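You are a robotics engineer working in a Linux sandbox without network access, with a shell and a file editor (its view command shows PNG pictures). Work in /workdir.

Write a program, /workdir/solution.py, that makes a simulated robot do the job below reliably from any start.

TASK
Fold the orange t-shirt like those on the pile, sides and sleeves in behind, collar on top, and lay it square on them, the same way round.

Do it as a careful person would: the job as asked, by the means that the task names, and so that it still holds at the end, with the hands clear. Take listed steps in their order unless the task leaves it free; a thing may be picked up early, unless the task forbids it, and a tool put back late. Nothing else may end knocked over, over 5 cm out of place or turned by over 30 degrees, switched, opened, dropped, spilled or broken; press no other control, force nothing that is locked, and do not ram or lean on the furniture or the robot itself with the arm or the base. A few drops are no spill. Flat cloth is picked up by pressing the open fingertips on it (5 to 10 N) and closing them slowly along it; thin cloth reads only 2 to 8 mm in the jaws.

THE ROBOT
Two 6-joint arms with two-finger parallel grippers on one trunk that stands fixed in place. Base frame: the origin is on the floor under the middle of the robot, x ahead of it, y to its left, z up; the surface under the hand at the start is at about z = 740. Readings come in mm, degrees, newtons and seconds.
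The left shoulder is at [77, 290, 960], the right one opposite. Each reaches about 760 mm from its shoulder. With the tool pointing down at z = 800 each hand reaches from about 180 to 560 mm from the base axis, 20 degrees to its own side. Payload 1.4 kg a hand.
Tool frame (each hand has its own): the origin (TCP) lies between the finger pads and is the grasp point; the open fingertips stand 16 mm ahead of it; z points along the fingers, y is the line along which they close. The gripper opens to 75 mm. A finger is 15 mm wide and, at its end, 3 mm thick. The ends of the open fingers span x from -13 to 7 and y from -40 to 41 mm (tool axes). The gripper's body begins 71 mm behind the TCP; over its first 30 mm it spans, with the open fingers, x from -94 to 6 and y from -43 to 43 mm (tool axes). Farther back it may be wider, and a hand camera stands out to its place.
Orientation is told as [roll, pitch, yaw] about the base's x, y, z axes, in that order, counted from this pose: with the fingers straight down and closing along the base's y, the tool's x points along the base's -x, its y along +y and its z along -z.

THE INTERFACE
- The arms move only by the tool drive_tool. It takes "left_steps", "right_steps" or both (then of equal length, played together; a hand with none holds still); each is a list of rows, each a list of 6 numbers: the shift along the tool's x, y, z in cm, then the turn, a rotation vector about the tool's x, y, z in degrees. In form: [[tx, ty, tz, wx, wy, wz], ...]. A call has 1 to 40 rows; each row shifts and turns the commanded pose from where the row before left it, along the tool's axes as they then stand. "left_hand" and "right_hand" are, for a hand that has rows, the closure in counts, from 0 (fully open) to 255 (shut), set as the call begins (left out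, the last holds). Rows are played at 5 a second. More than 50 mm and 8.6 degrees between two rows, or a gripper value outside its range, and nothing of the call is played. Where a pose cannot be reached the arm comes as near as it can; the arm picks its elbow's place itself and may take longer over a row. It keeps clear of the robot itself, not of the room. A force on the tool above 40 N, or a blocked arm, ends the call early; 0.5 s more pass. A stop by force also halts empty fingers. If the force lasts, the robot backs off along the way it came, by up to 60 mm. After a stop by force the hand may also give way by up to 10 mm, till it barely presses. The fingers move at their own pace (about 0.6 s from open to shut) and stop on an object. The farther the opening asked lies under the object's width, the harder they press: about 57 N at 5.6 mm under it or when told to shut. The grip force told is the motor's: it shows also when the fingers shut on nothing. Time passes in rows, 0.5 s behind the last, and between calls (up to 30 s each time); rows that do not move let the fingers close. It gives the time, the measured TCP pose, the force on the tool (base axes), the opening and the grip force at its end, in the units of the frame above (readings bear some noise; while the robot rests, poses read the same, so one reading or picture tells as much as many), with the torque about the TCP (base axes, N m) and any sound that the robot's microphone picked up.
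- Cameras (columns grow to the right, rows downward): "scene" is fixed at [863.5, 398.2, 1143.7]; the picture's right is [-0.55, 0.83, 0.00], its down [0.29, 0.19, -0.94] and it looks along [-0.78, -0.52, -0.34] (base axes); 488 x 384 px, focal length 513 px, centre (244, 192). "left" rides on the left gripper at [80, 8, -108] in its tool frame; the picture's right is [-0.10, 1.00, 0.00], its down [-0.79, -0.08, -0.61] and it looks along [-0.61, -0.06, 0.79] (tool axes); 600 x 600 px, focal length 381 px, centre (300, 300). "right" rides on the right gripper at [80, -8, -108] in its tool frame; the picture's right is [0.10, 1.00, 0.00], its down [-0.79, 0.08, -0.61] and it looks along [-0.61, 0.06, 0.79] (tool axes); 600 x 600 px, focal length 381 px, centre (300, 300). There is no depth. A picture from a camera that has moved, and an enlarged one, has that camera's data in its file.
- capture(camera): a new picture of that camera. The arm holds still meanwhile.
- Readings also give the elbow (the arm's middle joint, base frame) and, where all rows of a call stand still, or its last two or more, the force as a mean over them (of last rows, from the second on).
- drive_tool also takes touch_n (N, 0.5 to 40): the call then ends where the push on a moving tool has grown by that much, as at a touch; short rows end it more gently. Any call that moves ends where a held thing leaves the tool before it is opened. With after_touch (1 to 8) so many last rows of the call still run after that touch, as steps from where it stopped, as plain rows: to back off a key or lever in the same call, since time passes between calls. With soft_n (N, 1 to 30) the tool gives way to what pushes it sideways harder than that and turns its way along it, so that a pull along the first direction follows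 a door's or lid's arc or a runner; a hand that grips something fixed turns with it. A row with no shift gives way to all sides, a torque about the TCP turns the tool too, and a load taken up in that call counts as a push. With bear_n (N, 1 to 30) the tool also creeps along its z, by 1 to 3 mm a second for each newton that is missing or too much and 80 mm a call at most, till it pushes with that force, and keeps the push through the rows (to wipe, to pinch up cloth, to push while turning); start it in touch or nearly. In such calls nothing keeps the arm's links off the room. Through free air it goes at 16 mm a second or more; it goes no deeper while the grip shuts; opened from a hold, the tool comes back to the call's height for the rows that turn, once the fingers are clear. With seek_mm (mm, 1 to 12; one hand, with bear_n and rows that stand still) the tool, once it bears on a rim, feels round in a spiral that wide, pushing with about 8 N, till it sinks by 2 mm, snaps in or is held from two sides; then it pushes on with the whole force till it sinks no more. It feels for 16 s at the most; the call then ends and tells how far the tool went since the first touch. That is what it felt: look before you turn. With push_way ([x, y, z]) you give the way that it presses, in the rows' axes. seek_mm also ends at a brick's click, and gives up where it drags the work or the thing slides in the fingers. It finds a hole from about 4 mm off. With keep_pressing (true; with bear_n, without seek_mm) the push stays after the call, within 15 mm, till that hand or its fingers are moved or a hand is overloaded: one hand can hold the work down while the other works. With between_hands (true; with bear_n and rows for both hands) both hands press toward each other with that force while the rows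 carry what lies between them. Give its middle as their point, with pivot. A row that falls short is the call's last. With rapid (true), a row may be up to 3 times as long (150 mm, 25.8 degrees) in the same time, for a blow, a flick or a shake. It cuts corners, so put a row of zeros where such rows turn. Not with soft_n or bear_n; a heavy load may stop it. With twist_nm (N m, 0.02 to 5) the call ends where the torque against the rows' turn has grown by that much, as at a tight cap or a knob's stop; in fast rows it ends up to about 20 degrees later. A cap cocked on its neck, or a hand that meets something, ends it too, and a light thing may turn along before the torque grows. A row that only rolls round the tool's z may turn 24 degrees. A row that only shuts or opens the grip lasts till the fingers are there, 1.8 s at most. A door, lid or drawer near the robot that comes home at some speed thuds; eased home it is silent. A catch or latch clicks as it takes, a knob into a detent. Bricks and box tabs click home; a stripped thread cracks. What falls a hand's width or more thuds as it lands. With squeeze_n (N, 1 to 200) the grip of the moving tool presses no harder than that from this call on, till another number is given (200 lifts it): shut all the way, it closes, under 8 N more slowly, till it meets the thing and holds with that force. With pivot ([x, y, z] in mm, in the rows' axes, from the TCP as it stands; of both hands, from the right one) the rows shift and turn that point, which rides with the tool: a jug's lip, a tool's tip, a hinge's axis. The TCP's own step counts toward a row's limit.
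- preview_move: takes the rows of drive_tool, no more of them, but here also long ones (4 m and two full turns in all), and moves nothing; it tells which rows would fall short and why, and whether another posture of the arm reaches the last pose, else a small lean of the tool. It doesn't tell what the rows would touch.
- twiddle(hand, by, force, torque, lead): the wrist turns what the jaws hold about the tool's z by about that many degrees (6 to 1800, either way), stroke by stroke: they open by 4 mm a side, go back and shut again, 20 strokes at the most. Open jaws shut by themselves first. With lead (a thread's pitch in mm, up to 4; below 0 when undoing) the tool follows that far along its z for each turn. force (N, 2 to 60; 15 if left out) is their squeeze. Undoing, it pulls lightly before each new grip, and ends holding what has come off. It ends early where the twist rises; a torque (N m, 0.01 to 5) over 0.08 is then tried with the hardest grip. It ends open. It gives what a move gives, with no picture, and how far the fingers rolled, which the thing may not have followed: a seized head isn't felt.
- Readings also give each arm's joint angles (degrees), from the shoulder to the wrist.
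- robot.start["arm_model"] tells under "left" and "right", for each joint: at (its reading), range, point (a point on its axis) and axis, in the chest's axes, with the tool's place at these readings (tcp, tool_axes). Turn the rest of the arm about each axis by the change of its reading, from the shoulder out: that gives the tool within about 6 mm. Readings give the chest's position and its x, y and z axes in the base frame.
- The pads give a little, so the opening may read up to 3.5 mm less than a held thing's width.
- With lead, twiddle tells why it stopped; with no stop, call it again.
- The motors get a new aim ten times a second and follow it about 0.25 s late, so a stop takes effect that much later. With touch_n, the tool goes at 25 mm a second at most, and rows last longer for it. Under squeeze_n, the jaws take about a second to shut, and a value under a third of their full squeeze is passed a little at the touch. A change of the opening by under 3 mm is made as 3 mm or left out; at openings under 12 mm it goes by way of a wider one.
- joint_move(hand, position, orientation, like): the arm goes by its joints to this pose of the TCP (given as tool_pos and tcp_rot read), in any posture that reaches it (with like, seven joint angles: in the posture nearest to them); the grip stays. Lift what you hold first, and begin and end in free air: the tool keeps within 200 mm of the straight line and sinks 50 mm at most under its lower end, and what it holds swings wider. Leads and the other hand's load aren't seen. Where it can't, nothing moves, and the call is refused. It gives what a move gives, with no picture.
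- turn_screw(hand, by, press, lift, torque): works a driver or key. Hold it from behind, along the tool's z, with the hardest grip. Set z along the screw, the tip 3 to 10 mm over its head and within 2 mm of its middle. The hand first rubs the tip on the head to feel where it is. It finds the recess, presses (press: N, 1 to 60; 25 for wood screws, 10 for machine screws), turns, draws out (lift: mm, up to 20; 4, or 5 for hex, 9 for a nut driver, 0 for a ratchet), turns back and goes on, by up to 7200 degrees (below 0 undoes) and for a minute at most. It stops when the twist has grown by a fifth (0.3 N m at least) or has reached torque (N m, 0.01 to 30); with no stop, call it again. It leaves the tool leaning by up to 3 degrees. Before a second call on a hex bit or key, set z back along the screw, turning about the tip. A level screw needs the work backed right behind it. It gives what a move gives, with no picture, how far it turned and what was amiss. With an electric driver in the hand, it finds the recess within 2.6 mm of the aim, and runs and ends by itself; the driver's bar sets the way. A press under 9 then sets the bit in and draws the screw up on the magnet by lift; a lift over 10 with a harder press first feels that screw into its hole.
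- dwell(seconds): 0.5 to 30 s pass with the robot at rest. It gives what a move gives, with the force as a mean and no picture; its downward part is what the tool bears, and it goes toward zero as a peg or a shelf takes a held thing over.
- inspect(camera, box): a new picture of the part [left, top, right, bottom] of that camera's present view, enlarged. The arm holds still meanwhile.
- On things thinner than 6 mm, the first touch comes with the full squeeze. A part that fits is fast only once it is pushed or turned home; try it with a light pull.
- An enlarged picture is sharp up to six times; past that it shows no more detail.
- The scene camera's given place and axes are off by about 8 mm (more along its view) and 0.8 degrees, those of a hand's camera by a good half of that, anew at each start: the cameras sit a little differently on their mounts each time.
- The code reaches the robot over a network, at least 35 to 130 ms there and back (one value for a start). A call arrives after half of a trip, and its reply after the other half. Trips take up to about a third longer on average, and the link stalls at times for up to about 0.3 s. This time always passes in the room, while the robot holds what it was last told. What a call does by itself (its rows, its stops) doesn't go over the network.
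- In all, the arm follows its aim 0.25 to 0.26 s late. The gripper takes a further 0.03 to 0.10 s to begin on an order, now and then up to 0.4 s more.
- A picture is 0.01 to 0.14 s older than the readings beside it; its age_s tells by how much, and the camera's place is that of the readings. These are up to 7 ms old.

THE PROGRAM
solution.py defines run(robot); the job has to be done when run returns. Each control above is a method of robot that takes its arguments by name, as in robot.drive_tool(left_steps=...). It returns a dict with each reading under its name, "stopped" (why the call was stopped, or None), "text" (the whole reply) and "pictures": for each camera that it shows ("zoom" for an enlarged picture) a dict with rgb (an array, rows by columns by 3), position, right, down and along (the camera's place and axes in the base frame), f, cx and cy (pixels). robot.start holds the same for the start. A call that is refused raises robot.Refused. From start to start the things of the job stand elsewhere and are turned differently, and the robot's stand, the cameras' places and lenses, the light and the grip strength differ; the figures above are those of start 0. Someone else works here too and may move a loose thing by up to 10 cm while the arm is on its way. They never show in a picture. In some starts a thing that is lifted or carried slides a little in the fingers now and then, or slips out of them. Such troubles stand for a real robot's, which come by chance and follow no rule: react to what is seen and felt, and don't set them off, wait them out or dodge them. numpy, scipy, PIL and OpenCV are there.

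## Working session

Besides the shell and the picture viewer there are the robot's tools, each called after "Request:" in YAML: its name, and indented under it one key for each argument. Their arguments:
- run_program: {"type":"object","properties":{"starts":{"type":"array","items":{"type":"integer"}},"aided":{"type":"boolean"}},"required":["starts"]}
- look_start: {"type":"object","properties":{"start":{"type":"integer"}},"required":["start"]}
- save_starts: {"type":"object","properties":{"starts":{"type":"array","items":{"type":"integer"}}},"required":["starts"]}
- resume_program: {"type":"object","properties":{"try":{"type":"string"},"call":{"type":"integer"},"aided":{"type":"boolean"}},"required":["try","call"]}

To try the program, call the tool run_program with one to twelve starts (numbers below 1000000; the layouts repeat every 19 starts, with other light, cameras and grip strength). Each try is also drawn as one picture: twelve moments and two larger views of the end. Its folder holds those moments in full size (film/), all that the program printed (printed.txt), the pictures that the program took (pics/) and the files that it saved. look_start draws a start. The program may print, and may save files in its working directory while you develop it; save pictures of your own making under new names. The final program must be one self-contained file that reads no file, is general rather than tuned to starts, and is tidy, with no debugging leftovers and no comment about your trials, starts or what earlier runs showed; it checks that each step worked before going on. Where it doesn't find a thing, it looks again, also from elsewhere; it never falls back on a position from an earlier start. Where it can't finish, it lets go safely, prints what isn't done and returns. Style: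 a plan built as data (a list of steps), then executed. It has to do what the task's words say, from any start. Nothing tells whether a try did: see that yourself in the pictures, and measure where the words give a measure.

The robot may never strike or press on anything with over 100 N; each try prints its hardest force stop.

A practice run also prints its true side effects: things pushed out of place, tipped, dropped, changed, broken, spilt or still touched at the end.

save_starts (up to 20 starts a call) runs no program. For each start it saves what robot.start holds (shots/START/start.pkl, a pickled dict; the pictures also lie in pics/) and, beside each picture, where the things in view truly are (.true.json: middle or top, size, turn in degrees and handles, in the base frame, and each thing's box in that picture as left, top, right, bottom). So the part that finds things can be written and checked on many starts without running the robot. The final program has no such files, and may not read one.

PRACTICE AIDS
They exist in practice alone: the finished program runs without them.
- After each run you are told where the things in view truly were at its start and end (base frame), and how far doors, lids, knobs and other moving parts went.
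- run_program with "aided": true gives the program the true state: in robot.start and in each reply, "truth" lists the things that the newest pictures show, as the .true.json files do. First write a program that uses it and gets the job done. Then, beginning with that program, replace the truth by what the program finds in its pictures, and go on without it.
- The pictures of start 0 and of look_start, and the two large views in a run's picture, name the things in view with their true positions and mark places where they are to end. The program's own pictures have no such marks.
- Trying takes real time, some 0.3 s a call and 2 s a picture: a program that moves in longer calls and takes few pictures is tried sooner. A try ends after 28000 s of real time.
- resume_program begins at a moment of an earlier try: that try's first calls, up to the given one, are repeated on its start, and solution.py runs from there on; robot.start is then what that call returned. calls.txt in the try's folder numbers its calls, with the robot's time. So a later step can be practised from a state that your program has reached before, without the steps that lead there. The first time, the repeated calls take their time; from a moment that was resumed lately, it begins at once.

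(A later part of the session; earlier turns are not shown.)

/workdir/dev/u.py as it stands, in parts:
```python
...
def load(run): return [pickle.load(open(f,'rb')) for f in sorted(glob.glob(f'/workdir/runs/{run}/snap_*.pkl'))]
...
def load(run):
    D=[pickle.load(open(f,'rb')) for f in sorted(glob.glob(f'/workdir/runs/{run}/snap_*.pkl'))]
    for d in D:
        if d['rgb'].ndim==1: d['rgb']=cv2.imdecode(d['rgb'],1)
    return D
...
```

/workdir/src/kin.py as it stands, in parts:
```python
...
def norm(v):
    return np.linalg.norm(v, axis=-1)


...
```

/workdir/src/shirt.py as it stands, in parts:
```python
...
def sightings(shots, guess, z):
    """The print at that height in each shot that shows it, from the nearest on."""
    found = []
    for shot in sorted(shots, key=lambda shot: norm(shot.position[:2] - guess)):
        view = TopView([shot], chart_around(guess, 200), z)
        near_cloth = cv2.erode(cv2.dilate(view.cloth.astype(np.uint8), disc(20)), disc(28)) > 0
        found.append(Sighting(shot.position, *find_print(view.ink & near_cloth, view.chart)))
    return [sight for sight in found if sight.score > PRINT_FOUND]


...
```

Request:
run_program:
  starts: [1164,1165,1166,1167,1168,1169,1170,1171,1172,1173,1174,1175]

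```text
start 1164: the program ran to its end; ended at 235 s after 119 calls; force stops 0; side effects: none; picture: runs/048_start1164/film.png
truly, at the start (base frame, mm): orange t-shirt middle [443.0, 48.0, 766.0], its own corners (two of the hem, then the upper outer ends) [[459.0, 39.0, 741.0], [434.0, 101.0, 741.0], [418.0, 140.0, 745.0], [497.0, -35.0, 741.0]], the middle of its top edge [459.0, 162.0, 741.0], 24% lying open; folded orange t-shirt middle [463.0, -353.0, 771.0], turned -89.0 degrees; folded orange t-shirt middle [461.0, -350.0, 750.0], turned -91.0 degrees
truly, at the end (base frame, mm): orange t-shirt middle [449.0, -352.0, 799.0], its own corners (two of the hem, then the upper outer ends) [[530.0, -321.0, 799.0], [514.0, -381.0, 797.0], [500.0, -302.0, 801.0], [494.0, -357.0, 806.0]], the middle of its top edge [570.0, -363.0, 783.0], 28% lying open; folded orange t-shirt middle [463.0, -353.0, 771.0], turned -89.0 degrees; folded orange t-shirt middle [461.0, -350.0, 750.0], turned -91.0 degrees
Step: find the pile
Step: find the shirt
Step: spread the shirt out, print up
Step: spread the shirt out, print up
Step: spread the shirt out, print up
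Step: fold one side and its sleeve in behind
Step: fold the other side and its sleeve in behind
Step: fold the shirt in half and lay it square on the pile
The shirt lies folded on the pile.

start 1165: the program ran to its end; ended at 528 s after 253 calls; force stops 0; side effects: none; picture: runs/048_start1165/film.png
truly, at the start (base frame, mm): orange t-shirt middle [530.0, 174.0, 766.0], its own corners (two of the hem, then the upper outer ends) [[546.0, 164.0, 741.0], [524.0, 227.0, 741.0], [510.0, 266.0, 745.0], [580.0, 88.0, 741.0]], the middle of its top edge [553.0, 286.0, 741.0], 24% lying open; folded orange t-shirt middle [463.0, -203.0, 771.0], turned -89.0 degrees; folded orange t-shirt middle [461.0, -200.0, 750.0], turned -91.0 degrees
truly, at the end (base frame, mm): orange t-shirt middle [455.0, -202.0, 798.0], its own corners (two of the hem, then the upper outer ends) [[524.0, -163.0, 794.0], [533.0, -215.0, 793.0], [501.0, -147.0, 812.0], [497.0, -204.0, 786.0]], the middle of its top edge [577.0, -200.0, 782.0], 27% lying open; folded orange t-shirt middle [463.0, -203.0, 771.0], turned -89.0 degrees; folded orange t-shirt middle [461.0, -200.0, 750.0], turned -91.0 degrees
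Step: find the pile
Step: find the shirt
Step: spread the shirt out, print up
Step: spread the shirt out, print up
Step: spread the shirt out, print up
Step: spread the shirt out, print up
Step: spread the shirt out, print up
Step: fold one side and its sleeve in behind
Step: spread the shirt out, print up
Step: fold one side and its sleeve in behind
Step: spread the shirt out, print up
Step: fold one side and its sleeve in behind
Step: spread the shirt out, print up
Step: fold one side and its sleeve in behind
Step: fold the other side and its sleeve in behind
Step: fold the shirt in half and lay it square on the pile
The shirt lies folded on the pile.

start 1166: the program ran to its end; ended at 296 s after 141 calls; force stops 0; side effects: none; picture: runs/048_start1166/film.png
truly, at the start (base frame, mm): orange t-shirt middle [506.0, 24.0, 766.0], its own corners (two of the hem, then the upper outer ends) [[519.0, 11.0, 741.0], [512.0, 77.0, 741.0], [507.0, 119.0, 745.0], [536.0, -70.0, 741.0]], the middle of its top edge [553.0, 129.0, 741.0], 24% lying open; folded orange t-shirt middle [463.0, -353.0, 771.0], turned -89.0 degrees; folded orange t-shirt middle [461.0, -350.0, 750.0], turned -91.0 degrees
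truly, at the end (base frame, mm): orange t-shirt middle [452.0, -350.0, 797.0], its own corners (two of the hem, then the upper outer ends) [[529.0, -337.0, 788.0], [525.0, -412.0, 789.0], [528.0, -302.0, 797.0], [504.0, -372.0, 801.0]], the middle of its top edge [566.0, -361.0, 783.0], 28% lying open
Step: find the pile
Step: find the shirt
Step: spread the shirt out, print up
Step: spread the shirt out, print up
Step: spread the shirt out, print up
Step: spread the shirt out, print up
Step: spread the shirt out, print up
Step: fold one side and its sleeve in behind
Step: fold the other side and its sleeve in behind
Step: fold the shirt in half and lay it square on the pile
The shirt lies folded on the pile.

start 1167: the program ran to its end; ended at 480 s after 224 calls; force stops 0; side effects: none; picture: runs/048_start1167/film.png
truly, at the start (base frame, mm): orange t-shirt middle [474.0, 18.0, 766.0], its own corners (two of the hem, then the upper outer ends) [[493.0, 15.0, 741.0], [448.0, 64.0, 741.0], [419.0, 95.0, 745.0], [554.0, -41.0, 741.0]], the middle of its top edge [451.0, 130.0, 741.0], 24% lying open; folded orange t-shirt middle [463.0, -353.0, 771.0], turned -89.0 degrees; folded orange t-shirt middle [461.0, -350.0, 750.0], turned -91.0 degrees
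truly, at the end (base frame, mm): orange t-shirt middle [450.0, -349.0, 799.0], its own corners (two of the hem, then the upper outer ends) [[517.0, -311.0, 783.0], [517.0, -387.0, 785.0], [496.0, -296.0, 815.0], [512.0, -331.0, 787.0]], the middle of its top edge [572.0, -356.0, 783.0], 28% lying open; folded orange t-shirt middle [463.0, -353.0, 771.0], turned -89.0 degrees; folded orange t-shirt middle [461.0, -350.0, 750.0], turned -91.0 degrees
Step: find the pile
Step: find the shirt
Step: spread the shirt out, print up
Step: spread the shirt out, print up
Step: spread the shirt out, print up
Step: spread the shirt out, print up
Step: spread the shirt out, print up
Step: fold one side and its sleeve in behind
Step: spread the shirt out, print up
Step: spread the shirt out, print up
Step: spread the shirt out, print up
Step: spread the shirt out, print up
Step: fold one side and its sleeve in behind
Step: fold the other side and its sleeve in behind
Step: fold the shirt in half and lay it square on the pile
The shirt lies folded on the pile.

start 1168: the program ran to its end; ended at 352 s after 172 calls; force stops 0; side effects: none; picture: runs/048_start1168/film.png
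truly, at the start (base frame, mm): orange t-shirt middle [473.0, 46.0, 766.0], its own corners (two of the hem, then the upper outer ends) [[488.0, 35.0, 741.0], [473.0, 100.0, 741.0], [462.0, 141.0, 745.0], [515.0, -43.0, 741.0]], the middle of its top edge [506.0, 156.0, 741.0], 24% lying open; folded orange t-shirt middle [513.0, -303.0, 771.0], turned -89.0 degrees; folded orange t-shirt middle [511.0, -300.0, 750.0], turned -91.0 degrees
truly, at the end (base frame, mm): orange t-shirt middle [487.0, -305.0, 799.0], its own corners (two of the hem, then the upper outer ends) [[553.0, -289.0, 786.0], [552.0, -333.0, 783.0], [539.0, -257.0, 801.0], [507.0, -319.0, 790.0]], the middle of its top edge [606.0, -305.0, 783.0], 27% lying open; folded orange t-shirt middle [513.0, -303.0, 771.0], turned -89.0 degrees; folded orange t-shirt middle [511.0, -300.0, 750.0], turned -91.0 degrees
Step: find the pile
Step: find the shirt
Step: spread the shirt out, print up
Step: spread the shirt out, print up
Step: spread the shirt out, print up
Step: spread the shirt out, print up
Step: spread the shirt out, print up
Step: spread the shirt out, print up
Step: fold one side and its sleeve in behind
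Step: fold the other side and its sleeve in behind
Step: fold the shirt in half and lay it square on the pile
The shirt lies folded on the pile.

start 1169: the program ran to its end; ended at 487 s after 235 calls; force stops 0; side effects: none; picture: runs/048_start1169/film.png
truly, at the start (base frame, mm): orange t-shirt middle [498.0, 52.0, 766.0], its own corners (two of the hem, then the upper outer ends) [[513.0, 40.0, 741.0], [500.0, 106.0, 741.0], [492.0, 147.0, 745.0], [536.0, -40.0, 741.0]], the middle of its top edge [537.0, 160.0, 741.0], 24% lying open; folded orange t-shirt middle [463.0, -303.0, 771.0], turned -89.0 degrees; folded orange t-shirt middle [461.0, -300.0, 750.0], turned -91.0 degrees
truly, at the end (base frame, mm): orange t-shirt middle [440.0, -306.0, 798.0], its own corners (two of the hem, then the upper outer ends) [[509.0, -262.0, 784.0], [504.0, -356.0, 793.0], [510.0, -275.0, 787.0], [454.0, -314.0, 787.0]], the middle of its top edge [557.0, -291.0, 783.0], 29% lying open; folded orange t-shirt middle [463.0, -303.0, 771.0], turned -89.0 degrees; folded orange t-shirt middle [461.0, -300.0, 750.0], turned -91.0 degrees
Step: find the pile
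Step: find the shirt
Step: spread the shirt out, print up
Step: spread the shirt out, print up
Step: spread the shirt out, print up
Step: spread the shirt out, print up
Step: spread the shirt out, print up
Step: fold one side and its sleeve in behind
Step: spread the shirt out, print up
Step: spread the shirt out, print up
Step: spread the shirt out, print up
Step: spread the shirt out, print up
Step: fold one side and its sleeve in behind
Step: fold the other side and its sleeve in behind
Step: fold the shirt in half and lay it square on the pile
The shirt lies folded on the pile.

start 1170: the program ran to its end; ended at 1094 s after 538 calls; force stops 0; side effects: party tee pile was pushed out of place; party tee is still touched; picture: runs/048_start1170/film.png
truly, at the start (base frame, mm): orange t-shirt middle [415.0, -329.0, 766.0], its own corners (two of the hem, then the upper outer ends) [[422.0, -346.0, 741.0], [441.0, -282.0, 741.0], [452.0, -241.0, 745.0], [407.0, -428.0, 741.0]], the middle of its top edge [498.0, -249.0, 741.0], 24% lying open; folded orange t-shirt middle [148.0, -577.0, 771.0], turned -134.0 degrees; folded orange t-shirt middle [150.0, -573.0, 750.0], turned -136.0 degrees
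truly, at the end (base frame, mm): orange t-shirt middle [152.0, -526.0, 790.0], its own corners (two of the hem, then the upper outer ends) [[234.0, -563.0, 749.0], [97.0, -559.0, 783.0], [141.0, -585.0, 783.0], [73.0, -553.0, 806.0]], the middle of its top edge [111.0, -637.0, 788.0], 23% lying open; folded orange t-shirt middle [82.0, -536.0, 771.0], turned 175.0 degrees; folded orange t-shirt middle [85.0, -536.0, 750.0], turned -179.0 degrees
Step: find the pile
Step: find the shirt
Step: spread the shirt out, print up
Step: spread the shirt out, print up
Step: spread the shirt out, print up
Step: spread the shirt out, print up
Step: spread the shirt out, print up
Step: fold one side and its sleeve in behind
Step: fold the other side and its sleeve in behind
Step: slide the pile nearer, if both hands cannot reach it
Step: slide the pile nearer, if both hands cannot reach it
Step: slide the pile nearer, if both hands cannot reach it
Step: slide the pile nearer, if both hands cannot reach it
Step: slide the pile nearer, if both hands cannot reach it
Step: fold the shirt in half and lay it square on the pile
Step: leave the pile where it stood
Step: leave the pile where it stood
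Step: leave the pile where it stood
Step: leave the pile where it stood
Step: leave the pile where it stood
Step: leave the pile where it stood
Step: leave the pile where it stood
Step: leave the pile where it stood
Step: leave the pile where it stood
Step: leave the pile where it stood
Step: leave the pile where it stood
Step: leave the pile where it stood
Step: leave the pile where it stood
Step: leave the pile where it stood
Step: leave the pile where it stood
Step: leave the pile where it stood
Step: leave the pile where it stood
Step: leave the pile where it stood
Step: leave the pile where it stood
Step: leave the pile where it stood
Step: leave the pile where it stood
Step: leave the pile where it stood
Step: leave the pile where it stood
Step: leave the pile where it stood
Step: leave the pile where it stood
Step: leave the pile where it stood
Step: leave the pile where it stood
Step: leave the pile where it stood
Step: leave the pile where it stood
Step: leave the pile where it stood
Not done: leave the pile where it stood

start 1171: the program ran to its end; ended at 342 s after 156 calls; force stops 0; side effects: none; picture: runs/048_start1171/film.png
truly, at the start (base frame, mm): orange t-shirt middle [486.0, 245.0, 766.0], its own corners (two of the hem, then the upper outer ends) [[505.0, 247.0, 741.0], [451.0, 285.0, 741.0], [416.0, 308.0, 745.0], [577.0, 205.0, 741.0]], the middle of its top edge [438.0, 350.0, 741.0], 24% lying open; folded orange t-shirt middle [463.0, -203.0, 771.0], turned -89.0 degrees; folded orange t-shirt middle [461.0, -200.0, 750.0], turned -91.0 degrees
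truly, at the end (base frame, mm): orange t-shirt middle [457.0, -206.0, 796.0], its own corners (two of the hem, then the upper outer ends) [[519.0, -163.0, 788.0], [514.0, -233.0, 788.0], [532.0, -197.0, 802.0], [513.0, -204.0, 783.0]], the middle of its top edge [582.0, -208.0, 777.0], 30% lying open; folded orange t-shirt middle [463.0, -203.0, 771.0], turned -89.0 degrees; folded orange t-shirt middle [461.0, -200.0, 750.0], turned -91.0 degrees
Step: find the pile
Step: find the shirt
Step: spread the shirt out, print up
Step: spread the shirt out, print up
Step: spread the shirt out, print up
Step: spread the shirt out, print up
Step: fold one side and its sleeve in behind
Step: spread the shirt out, print up
Step: fold one side and its sleeve in behind
Step: fold the other side and its sleeve in behind
Step: fold the shirt in half and lay it square on the pile
The shirt lies folded on the pile.

start 1172: the program ran to its end; ended at 212 s after 106 calls; force stops 0; side effects: none; picture: runs/048_start1172/film.png
truly, at the start (base frame, mm): orange t-shirt middle [433.0, 260.0, 766.0], its own corners (two of the hem, then the upper outer ends) [[452.0, 261.0, 741.0], [398.0, 300.0, 741.0], [363.0, 324.0, 745.0], [524.0, 220.0, 741.0]], the middle of its top edge [386.0, 365.0, 741.0], 24% lying open; folded orange t-shirt middle [463.0, -203.0, 771.0], turned -89.0 degrees; folded orange t-shirt middle [461.0, -200.0, 750.0], turned -91.0 degrees
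truly, at the end (base frame, mm): orange t-shirt middle [452.0, -202.0, 795.0], its own corners (two of the hem, then the upper outer ends) [[515.0, -172.0, 789.0], [521.0, -255.0, 788.0], [497.0, -144.0, 803.0], [511.0, -224.0, 785.0]], the middle of its top edge [578.0, -202.0, 782.0], 29% lying open; folded orange t-shirt middle [463.0, -203.0, 771.0], turned -89.0 degrees; folded orange t-shirt middle [461.0, -200.0, 750.0], turned -91.0 degrees
Step: find the pile
Step: find the shirt
Step: spread the shirt out, print up
Step: spread the shirt out, print up
Step: spread the shirt out, print up
Step: fold one side and its sleeve in behind
Step: fold the other side and its sleeve in behind
Step: fold the shirt in half and lay it square on the pile
The shirt lies folded on the pile.

start 1173: the program ran to its end; ended at 607 s after 265 calls; force stops 0; side effects: none; picture: runs/048_start1173/film.png
truly, at the start (base frame, mm): orange t-shirt middle [490.0, 76.0, 766.0], its own corners (two of the hem, then the upper outer ends) [[509.0, 72.0, 741.0], [467.0, 124.0, 741.0], [441.0, 157.0, 745.0], [566.0, 12.0, 741.0]], the middle of its top edge [474.0, 190.0, 741.0], 24% lying open; folded orange t-shirt middle [463.0, -303.0, 771.0], turned -89.0 degrees; folded orange t-shirt middle [461.0, -300.0, 750.0], turned -91.0 degrees
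truly, at the end (base frame, mm): orange t-shirt middle [444.0, -308.0, 797.0], its own corners (two of the hem, then the upper outer ends) [[511.0, -275.0, 789.0], [514.0, -331.0, 790.0], [514.0, -295.0, 792.0], [497.0, -345.0, 802.0]], the middle of its top edge [558.0, -291.0, 785.0], 29% lying open; folded orange t-shirt middle [463.0, -303.0, 771.0], turned -89.0 degrees; folded orange t-shirt middle [461.0, -300.0, 750.0], turned -91.0 degrees
Step: find the pile
Step: find the shirt
Step: spread the shirt out, print up
Step: spread the shirt out, print up
Step: spread the shirt out, print up
Step: fold one side and its sleeve in behind
Step: fold the other side and its sleeve in behind
Step: fold the shirt in half and lay it square on the pile
The shirt is to be folded again: its overhang is not right.
Step: find the shirt
Step: spread the shirt out, print up
Step: spread the shirt out, print up
Step: spread the shirt out, print up
Step: spread the shirt out, print up
Step: spread the shirt out, print up
Step: fold one side and its sleeve in behind
Step: spread the shirt out, print up
Step: fold one side and its sleeve in behind
Step: fold the other side and its sleeve in behind
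Step: fold the shirt in half and lay it square on the pile
The shirt lies folded on the pile.

start 1174: the program ran to its end; ended at 1294 s after 617 calls; force stops 1, the hardest at 40 N; side effects: party tee pile was pushed out of place; picture: runs/048_start1174/film.png
truly, at the start (base frame, mm): orange t-shirt middle [287.0, 449.0, 766.0], its own corners (two of the hem, then the upper outer ends) [[306.0, 451.0, 741.0], [251.0, 488.0, 741.0], [215.0, 511.0, 745.0], [378.0, 411.0, 741.0]], the middle of its top edge [237.0, 553.0, 741.0], 24% lying open; folded orange t-shirt middle [612.0, 113.0, 771.0], turned -44.0 degrees; folded orange t-shirt middle [609.0, 114.0, 750.0], turned -46.0 degrees
truly, at the end (base frame, mm): orange t-shirt middle [689.0, 104.0, 795.0], its own corners (two of the hem, then the upper outer ends) [[757.0, 104.0, 787.0], [746.0, 25.0, 787.0], [762.0, 92.0, 789.0], [732.0, 76.0, 787.0]], the middle of its top edge [816.0, 71.0, 780.0], 30% lying open
shirt in half and lay it square on the pile
Step: leave the pile where it stood
Step: leave the pile where it stood
Step: leave the pile where it stood
Trouble: a move was cut short: stopped in row 5 (right hand): the force on the tool passed its limit at 40 N (the readings are from after the stop); the commanded pose is now the measured one
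Step: leave the pile where it stood
Step: leave the pile where it stood
Trouble: no hand can push the pile that way
Step: leave the pile where it stood
Trouble: no hand can push the pile that way
Step: leave the pile where it stood
Trouble: no hand can push the pile that way
Step: leave the pile where it stood
Trouble: no hand can push the pile that way
Step: leave the pile where it stood
Trouble: no hand can push the pile that way
Step: leave the pile where it stood
Trouble: no hand can push the pile that way
Step: leave the pile where it stood
Trouble: no hand can push the pile that way
Step: leave the pile where it stood
Trouble: no hand can push the pile that way
Step: leave the pile where it stood
Trouble: no hand can push the pile that way
Step: leave the pile where it stood
Trouble: no hand can push the pile that way
Step: leave the pile where it stood
Trouble: no hand can push the pile that way
Step: leave the pile where it stood
Trouble: no hand can push the pile that way
Step: leave the pile where it stood
Trouble: no hand can push the pile that way
Step: leave the pile where it stood
Trouble: no hand can push the pile that way
Step: leave the pile where it stood
Trouble: no hand can push the pile that way
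Step: leave the pile where it stood
Trouble: no hand can push the pile that way
Step: leave the pile where it stood
Trouble: no hand can push the pile that way
Step: leave the pile where it stood
Trouble: no hand can push the pile that way
Step: leave the pile where it stood
Trouble: no hand can push the pile that way
Step: leave the pile where it stood
Trouble: no hand can push the pile that way
Step: leave the pile where it stood
Trouble: no hand can push the pile that way
Step: leave the pile where it stood
Trouble: no hand can push the pile that way
Step: leave the pile where it stood
Trouble: no hand can push the pile that way
Step: leave the pile where it stood
Trouble: no hand can push the pile that way
Step: leave the pile where it stood
Trouble: no hand can push the pile that way
Step: leave the pile where it stood
Trouble: no hand can push the pile that way
Not done: leave the pile where it stood

start 1175: the program ran to its end; ended at 383 s after 175 calls; force stops 0; side effects: none; picture: runs/048_start1175/film.png
truly, at the start (base frame, mm): orange t-shirt middle [469.0, 178.0, 766.0], its own corners (two of the hem, then the upper outer ends) [[486.0, 168.0, 741.0], [463.0, 231.0, 741.0], [447.0, 270.0, 745.0], [521.0, 93.0, 741.0]], the middle of its top edge [489.0, 291.0, 741.0], 24% lying open; folded orange t-shirt middle [513.0, -253.0, 771.0], turned -89.0 degrees; folded orange t-shirt middle [511.0, -250.0, 750.0], turned -91.0 degrees
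truly, at the end (base frame, mm): orange t-shirt middle [502.0, -257.0, 797.0], its own corners (two of the hem, then the upper outer ends) [[574.0, -204.0, 785.0], [557.0, -294.0, 799.0], [565.0, -258.0, 802.0], [543.0, -254.0, 790.0]], the middle of its top edge [618.0, -263.0, 783.0], 29% lying open; folded orange t-shirt middle [513.0, -253.0, 771.0], turned -89.0 degrees; folded orange t-shirt middle [511.0, -250.0, 750.0], turned -91.0 degrees
Step: find the pile
Step: find the shirt
Step: spread the shirt out, print up
Step: spread the shirt out, print up
Step: spread the shirt out, print up
Step: spread the shirt out, print up
Step: spread the shirt out, print up
Step: spread the shirt out, print up
Step: spread the shirt out, print up
Step: fold one side and its sleeve in behind
Step: fold the other side and its sleeve in behind
Step: fold the shirt in half and lay it square on the pile
The shirt lies folded on the pile.
```

```bash
cd /workdir; cat dev/ends.py; python3 dev/ends.py 048 1164 1165 1166 1167 1168 1169 1171 1172 1173 1175; uniq -c runs/048_start1174/printed.txt | head -40; ls runs/048_start1170/pics | wc -l; ls runs/048_start1170/pics | tail -5; tail -5 runs/048_start1170/calls.txt | cut -c1-300
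```

```text
import sys,glob,cv2,numpy as np
ims=[]
for s in sys.argv[2:]:
    im=cv2.imread(glob.glob(f'/workdir/runs/{sys.argv[1]}_start{s}/film.png')[0])[-480:].copy();cv2.putText(im,s,(4,470),0,.8,(255,255,255),2);ims.append(im)
cv2.imwrite('/workdir/pics/a.png',np.vstack(ims))
      1 Step: find the pile
      1 Step: find the shirt
      4 Step: slide the pile aside, if it is in the way
     10 Step: spread the shirt out, print up
      1 Step: fold one side and its sleeve in behind
      1 Step: fold the other side and its sleeve in behind
      1 Step: slide the pile nearer, if both hands cannot reach it
      1 Step: fold the shirt in half and lay it square on the pile
      1 The shirt is to be folded again: its collar is not right.
      1 Step: find the shirt
      2 Step: slide the pile aside, if it is in the way
      4 Step: spread the shirt out, print up
      1 Step: fold one side and its sleeve in behind
      1 Step: fold the other side and its sleeve in behind
      1 Step: fold the shirt in half and lay it square on the pile
      3 Step: leave the pile where it stood
      1 Trouble: a move was cut short: stopped in row 5 (right hand): the force on the tool passed its limit at 40 N (the readings are from after the stop); the commanded pose is now the measured one
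      2 Step: leave the pile where it stood
      1 Trouble: no hand can push the pile that way
      1 Step: leave the pile where it stood
      1 Trouble: no hand can push the pile that way
      1 Step: leave the pile where it stood
      1 Trouble: no hand can push the pile that way
      1 Step: leave the pile where it stood
      1 Trouble: no hand can push the pile that way
      1 Step: leave the pile where it stood
      1 Trouble: no hand can push the pile that way
      1 Step: leave the pile where it stood
      1 Trouble: no hand can push the pile that way
      1 Step: leave the pile where it stood
      1 Trouble: no hand can push the pile that way
      1 Step: leave the pile where it stood
      1 Trouble: no hand can push the pile that way
      1 Step: leave the pile where it stood
      1 Trouble: no hand can push the pile that way
      1 Step: leave the pile where it stood
      1 Trouble: no hand can push the pile that way
      1 Step: leave the pile where it stood
      1 Trouble: no hand can push the pile that way
      1 Step: leave the pile where it stood
226
578_right.png
588_left.json
588_left.png
589_right.json
589_right.png
534 1087.1 s drive_tool
535 1088.3 s drive_tool
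536 1093.2 s drive_tool
537 1093.3 s capture
538 1093.8 s capture
```

View /workdir/pics/a.png

```text
read_image /workdir/pics/a.png failed: ret.returncode=1, ret.stderr=b'convert: the picture is 1280x4800 pixels; each side may be at most 4096\n'
```

```bash
cd /workdir; cat > dev/ends2.py <<'EOF'
import sys,glob,cv2,json,numpy as np,re
ims=[]
P={0:(463,-353),5:(463,-353),7:(463,-353),8:(463,-353),2:(513,-203),3:(463,-253),6:(463,-203),12:(463,-203),13:(463,-203),9:(513,-303),18:(513,-303),10:(463,-303),14:(463,-303),16:(513,-253),1:(789,-134),4:(789,-134),17:(718,-205),15:(612,113),11:(148,-577)}
for s in sys.argv[2:]:
    d=f'/workdir/runs/{sys.argv[1]}_start{s}';row=[]
    k=int(s)%19;p=np.array(P[k]);a=np.radians({1:46,4:46,17:46,15:46,11:-44}.get(k,1));up=np.array([np.cos(a),np.sin(a)]);left=np.array([-up[1],up[0]])
    fs=sorted(glob.glob(d+'/pics/*.json'))[-4:]
    js=sorted([(json.load(open(f)),f) for f in fs],key=lambda j:np.linalg.norm(np.array(j[0]['position'][:2])-p))
    j,f=js[0];im=cv2.imread(f[:-4]+'png')
    r,c=np.mgrid[:340,:300];pts=np.dstack([p+(170-r)[...,None]*up+(150-c)[...,None]*left,np.full(r.shape,800)])-j['position']
    v=pts@np.array([j['right'],j['down'],j['along']]).T
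    o=cv2.remap(im,(v[...,0]/v[...,2]*j['f']+j['cx']).astype('f'),(v[...,1]/v[...,2]*j['f']+j['cy']).astype('f'),1);cv2.putText(o,s,(4,16),0,.6,(255,255,255),2);ims.append(o)
C=5 if len(ims)<11 else 6
while len(ims)%C: ims.append(ims[0]*0)
cv2.imwrite('/workdir/pics/a.png',np.vstack([np.hstack(ims[i:i+C]) for i in range(0,len(ims),C)]))
EOF
cat runs/048_start1170/pics/589_right.json; python3 dev/ends2.py 048 1164 1165 1166 1167 1168 1169 1171 1172 1173 1175
```

```text
{"position": [189.0, -538.5, 1214.2], "right": [-0.1309, -0.917, 0.3768], "down": [-0.8549, 0.2968, 0.4254], "along": [-0.5019, -0.2664, -0.8229], "f": 380.8, "cx": 300.0, "cy": 300.0, "age_s": 0.103}
```

View /workdir/pics/a.png

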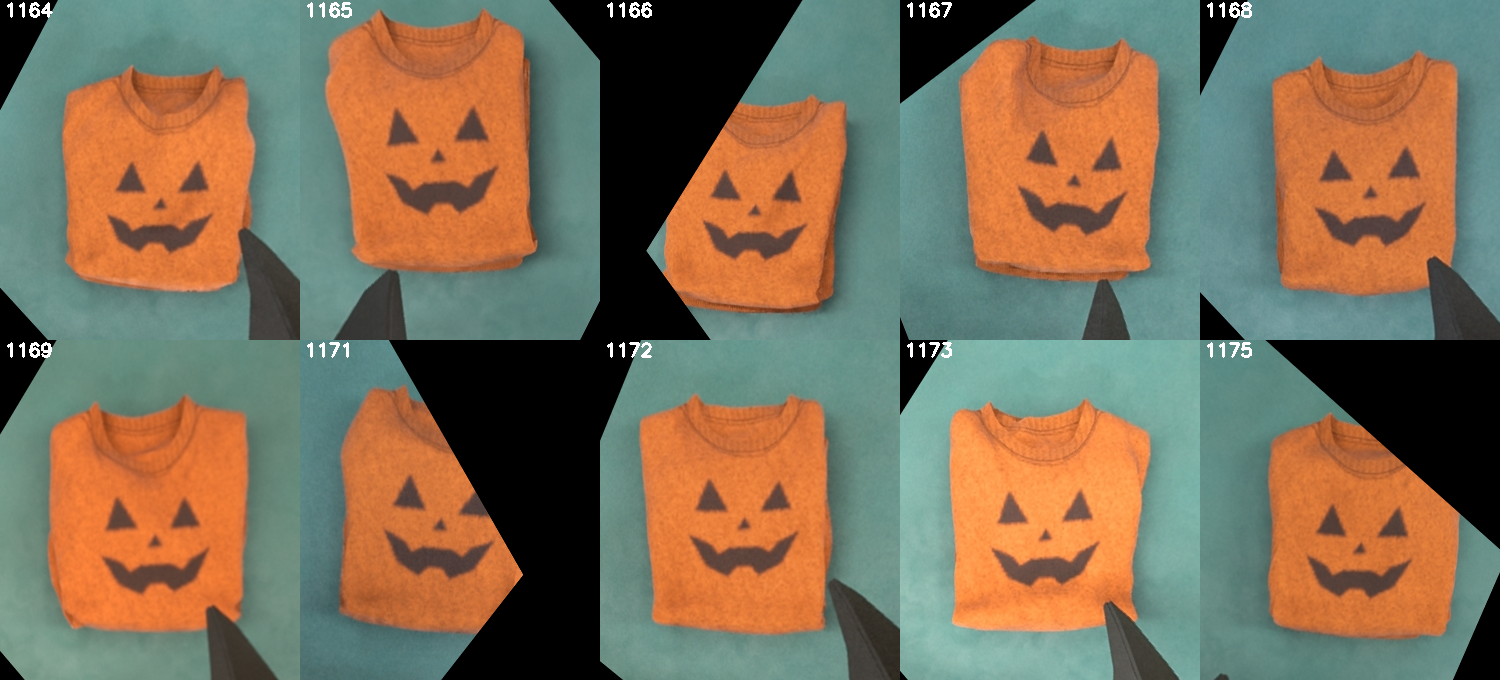

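```bash
cd /workdir; cat > dev/seq.py <<'EOF'
import sys,glob,cv2,json,numpy as np,os
d='/workdir/runs/'+sys.argv[1];cx,cy,R=map(float,sys.argv[2:5]);n0,n1=map(int,sys.argv[5:7]);S=int(sys.argv[7]) if len(sys.argv)>7 else 250
fs=sorted(glob.glob(d+'/pics/*.json'));fs=[f for f in fs if n0<=int(os.path.basename(f)[:3])<=n1];ims=[]
for a,b in zip(fs[::2],fs[1::2]):
    out=np.zeros((S,S,3),np.uint8)
    for j,f in sorted([(json.load(open(f)),f) for f in(a,b)],key=lambda j:-np.linalg.norm(np.array(j[0]['position'][:2])-[cx,cy])):
        im=cv2.imread(f[:-4]+'png');r,c=np.mgrid[:S,:S];pts=np.dstack([cx+R-r*2*R/S,cy+R-c*2*R/S,np.full(r.shape,790)])-j['position']
        v=pts@np.array([j['right'],j['down'],j['along']]).T
        o=cv2.remap(im,(v[...,0]/v[...,2]*j['f']+j['cx']).astype('f'),(v[...,1]/v[...,2]*j['f']+j['cy']).astype('f'),1);m=o.any(2)&(v[...,2]>0);out[m]=o[m]
    for x in range(-200,1200,100):
        for y in range(-1000,1000,100): cv2.drawMarker(out,(int((cy+R-y)*S/2/R),int((cx+R-x)*S/2/R)),(255,255,255),0,4)
    cv2.putText(out,os.path.basename(a)[:3],(4,16),0,.6,(255,255,255),2);ims.append(out)
C=1800//S
while len(ims)%C: ims.append(ims[0]*0)
cv2.imwrite('/workdir/pics/'+(sys.argv[8] if len(sys.argv)>8 else 'a')+'.png',np.vstack([np.hstack(ims[i:i+C]) for i in range(0,len(ims),C)]))
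EOF
ls runs/048_start1170/pics/*left.json | xargs -n1 basename | cut -c1-3 | tr '\n' ' '; echo; ls runs/048_start1174/pics/*left.json | xargs -n1 basename | cut -c1-3 | tr '\n' ' '; python3 dev/seq.py 048_start1170 200 -500 300 150 600; python3 dev/seq.py 048_start1174 650 0 300 570 700 300 b
```

```text
000 002 006 010 013 017 020 024 048 051 070 087 104 108 130 133 146 159 171 183 195 207 215 218 238 241 253 265 277 288 300 312 324 335 347 359 370 382 393 405 416 428 439 451 462 474 485 497 508 520 531 542 554 565 577 588 
000 002 006 010 013 017 020 036 051 065 079 092 095 112 116 133 154 169 173 188 191 207 222 225 250 253 268 280 283 300 308 311 336 339 351 354 365 377 389 392 407 427 442 445 448 460 471 475 489 492 503 515 525 539 542 547 552 557 562 568 573 578 583 588 593 598 603 609 614 619 624 629 634 639 644 650 655 660 665 670 
```

View /workdir/pics/a.png

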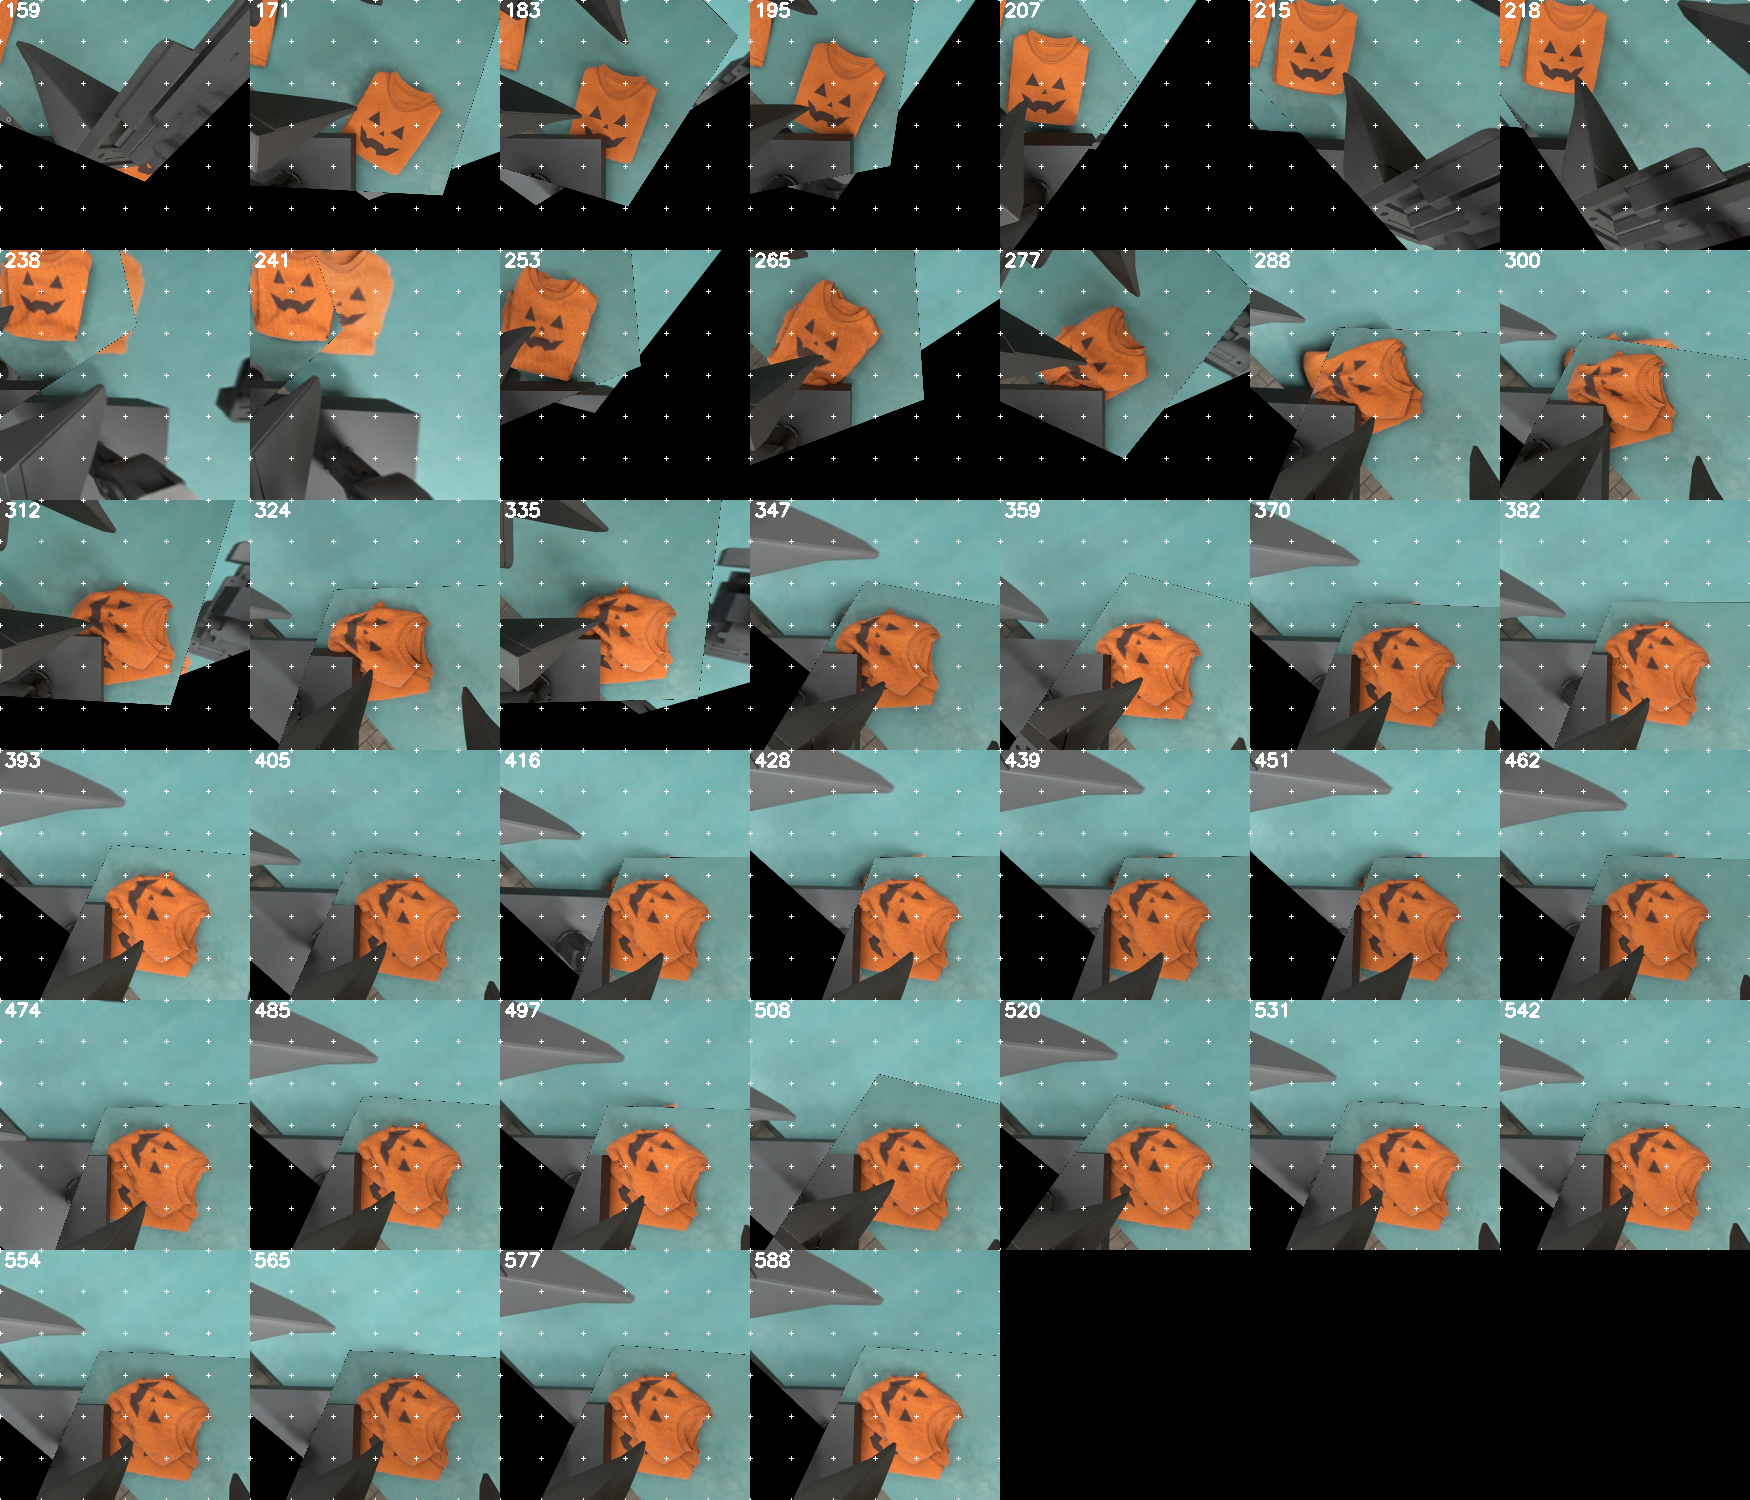

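View /workdir/pics/b.png

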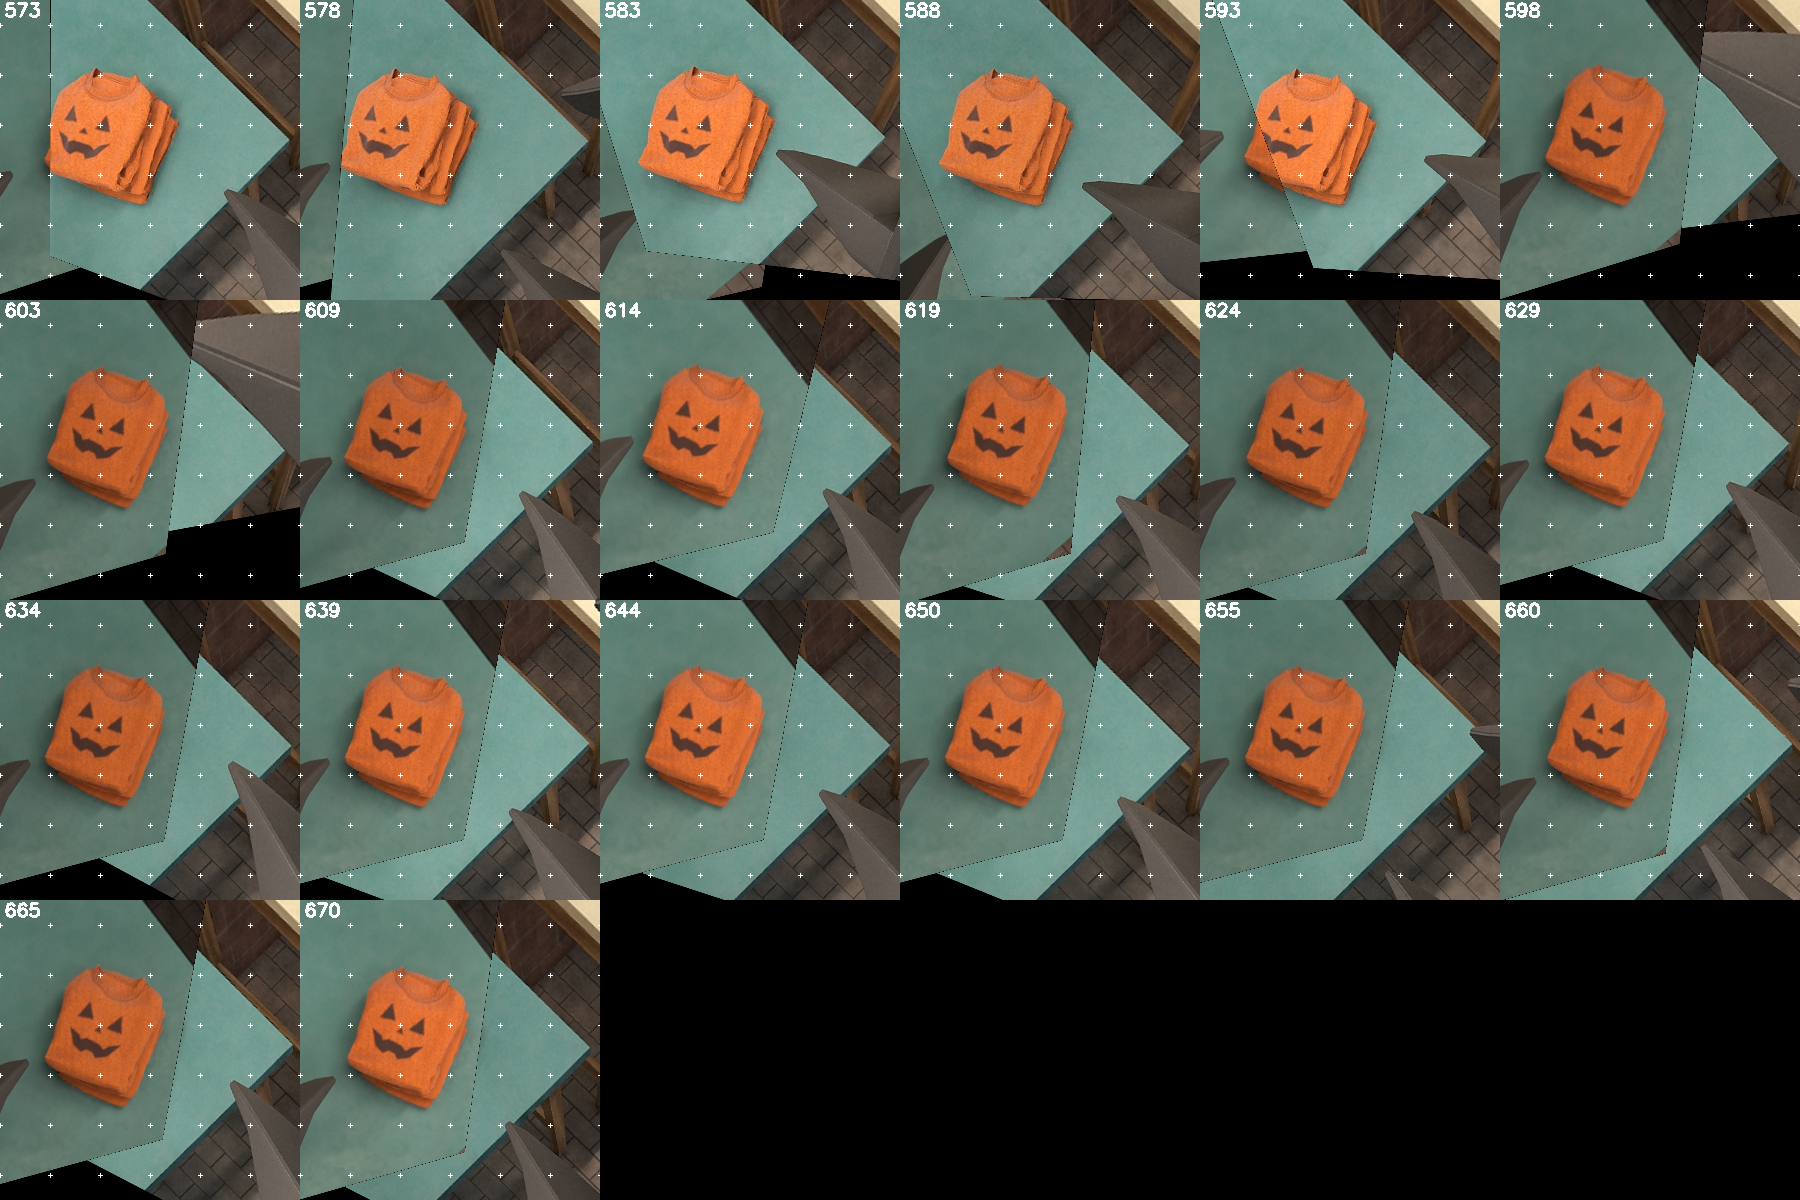

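```bash
cd /workdir; python3 dev/seq.py 048_start1174 620 30 300 440 560 300 b;  python3 dev/seq.py 048_start1174 620 30 300 15 100 300 c; python3 dev/seq.py 048_start1174 620 30 300 278 400 300 d; python3 -c "
import cv2,numpy as np
cv2.imwrite('pics/a.png',np.vstack([cv2.imread(f'pics/{k}.png') for k in 'cdb']))"; grep -n "^4[4-9][0-9] \|^50[0-9] " runs/048_start1174/calls.txt | cut -d: -f2 | tr '\n' ';'
```

```text
440 974.7 s drive_tool;441 974.8 s capture;442 975.3 s capture;443 985.5 s drive_tool;444 986.9 s drive_tool;445 989.2 s drive_tool;446 990.4 s drive_tool;447 991.6 s drive_tool;448 993.6 s drive_tool;449 996.0 s drive_tool;450 997.1 s drive_tool;451 1004.0 s drive_tool;452 1004.1 s capture;453 1004.6 s capture;454 1013.3 s drive_tool;455 1014.7 s drive_tool;456 1017.1 s drive_tool;457 1018.5 s drive_tool;458 1019.9 s drive_tool;459 1021.8 s drive_tool;460 1024.2 s drive_tool;461 1025.4 s drive_tool;462 1032.3 s drive_tool;463 1032.4 s capture;464 1032.9 s capture;465 1042.1 s drive_tool;466 1043.4 s drive_tool;467 1045.8 s drive_tool;468 1047.2 s drive_tool;469 1048.4 s drive_tool;470 1049.8 s drive_tool;471 1056.5 s drive_tool;472 1057.3 s joint_move;473 1057.4 s capture;474 1057.8 s capture;475 1060.3 s drive_tool;476 1061.5 s drive_tool;477 1070.5 s drive_tool;478 1071.8 s drive_tool;479 1074.2 s drive_tool;480 1075.7 s drive_tool;481 1076.9 s drive_tool;482 1078.9 s drive_tool;483 1081.4 s drive_tool;484 1082.6 s drive_tool;485 1085.9 s drive_tool;486 1086.0 s capture;487 1086.6 s capture;488 1091.2 s drive_tool;489 1091.3 s capture;490 1091.8 s capture;491 1094.5 s drive_tool;492 1095.2 s drive_tool;493 1099.0 s drive_tool;494 1099.1 s capture;495 1099.7 s capture;496 1102.1 s drive_tool;497 1102.9 s drive_tool;498 1106.7 s drive_tool;499 1106.8 s capture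;500 1107.4 s capture;501 1109.9 s drive_tool;502 1110.7 s drive_tool;503 1114.1 s drive_tool;504 1114.2 s capture;505 1114.8 s capture;506 1117.3 s drive_tool;507 1118.1 s drive_tool;508 1121.4 s drive_tool;509 1121.5 s capture;
```

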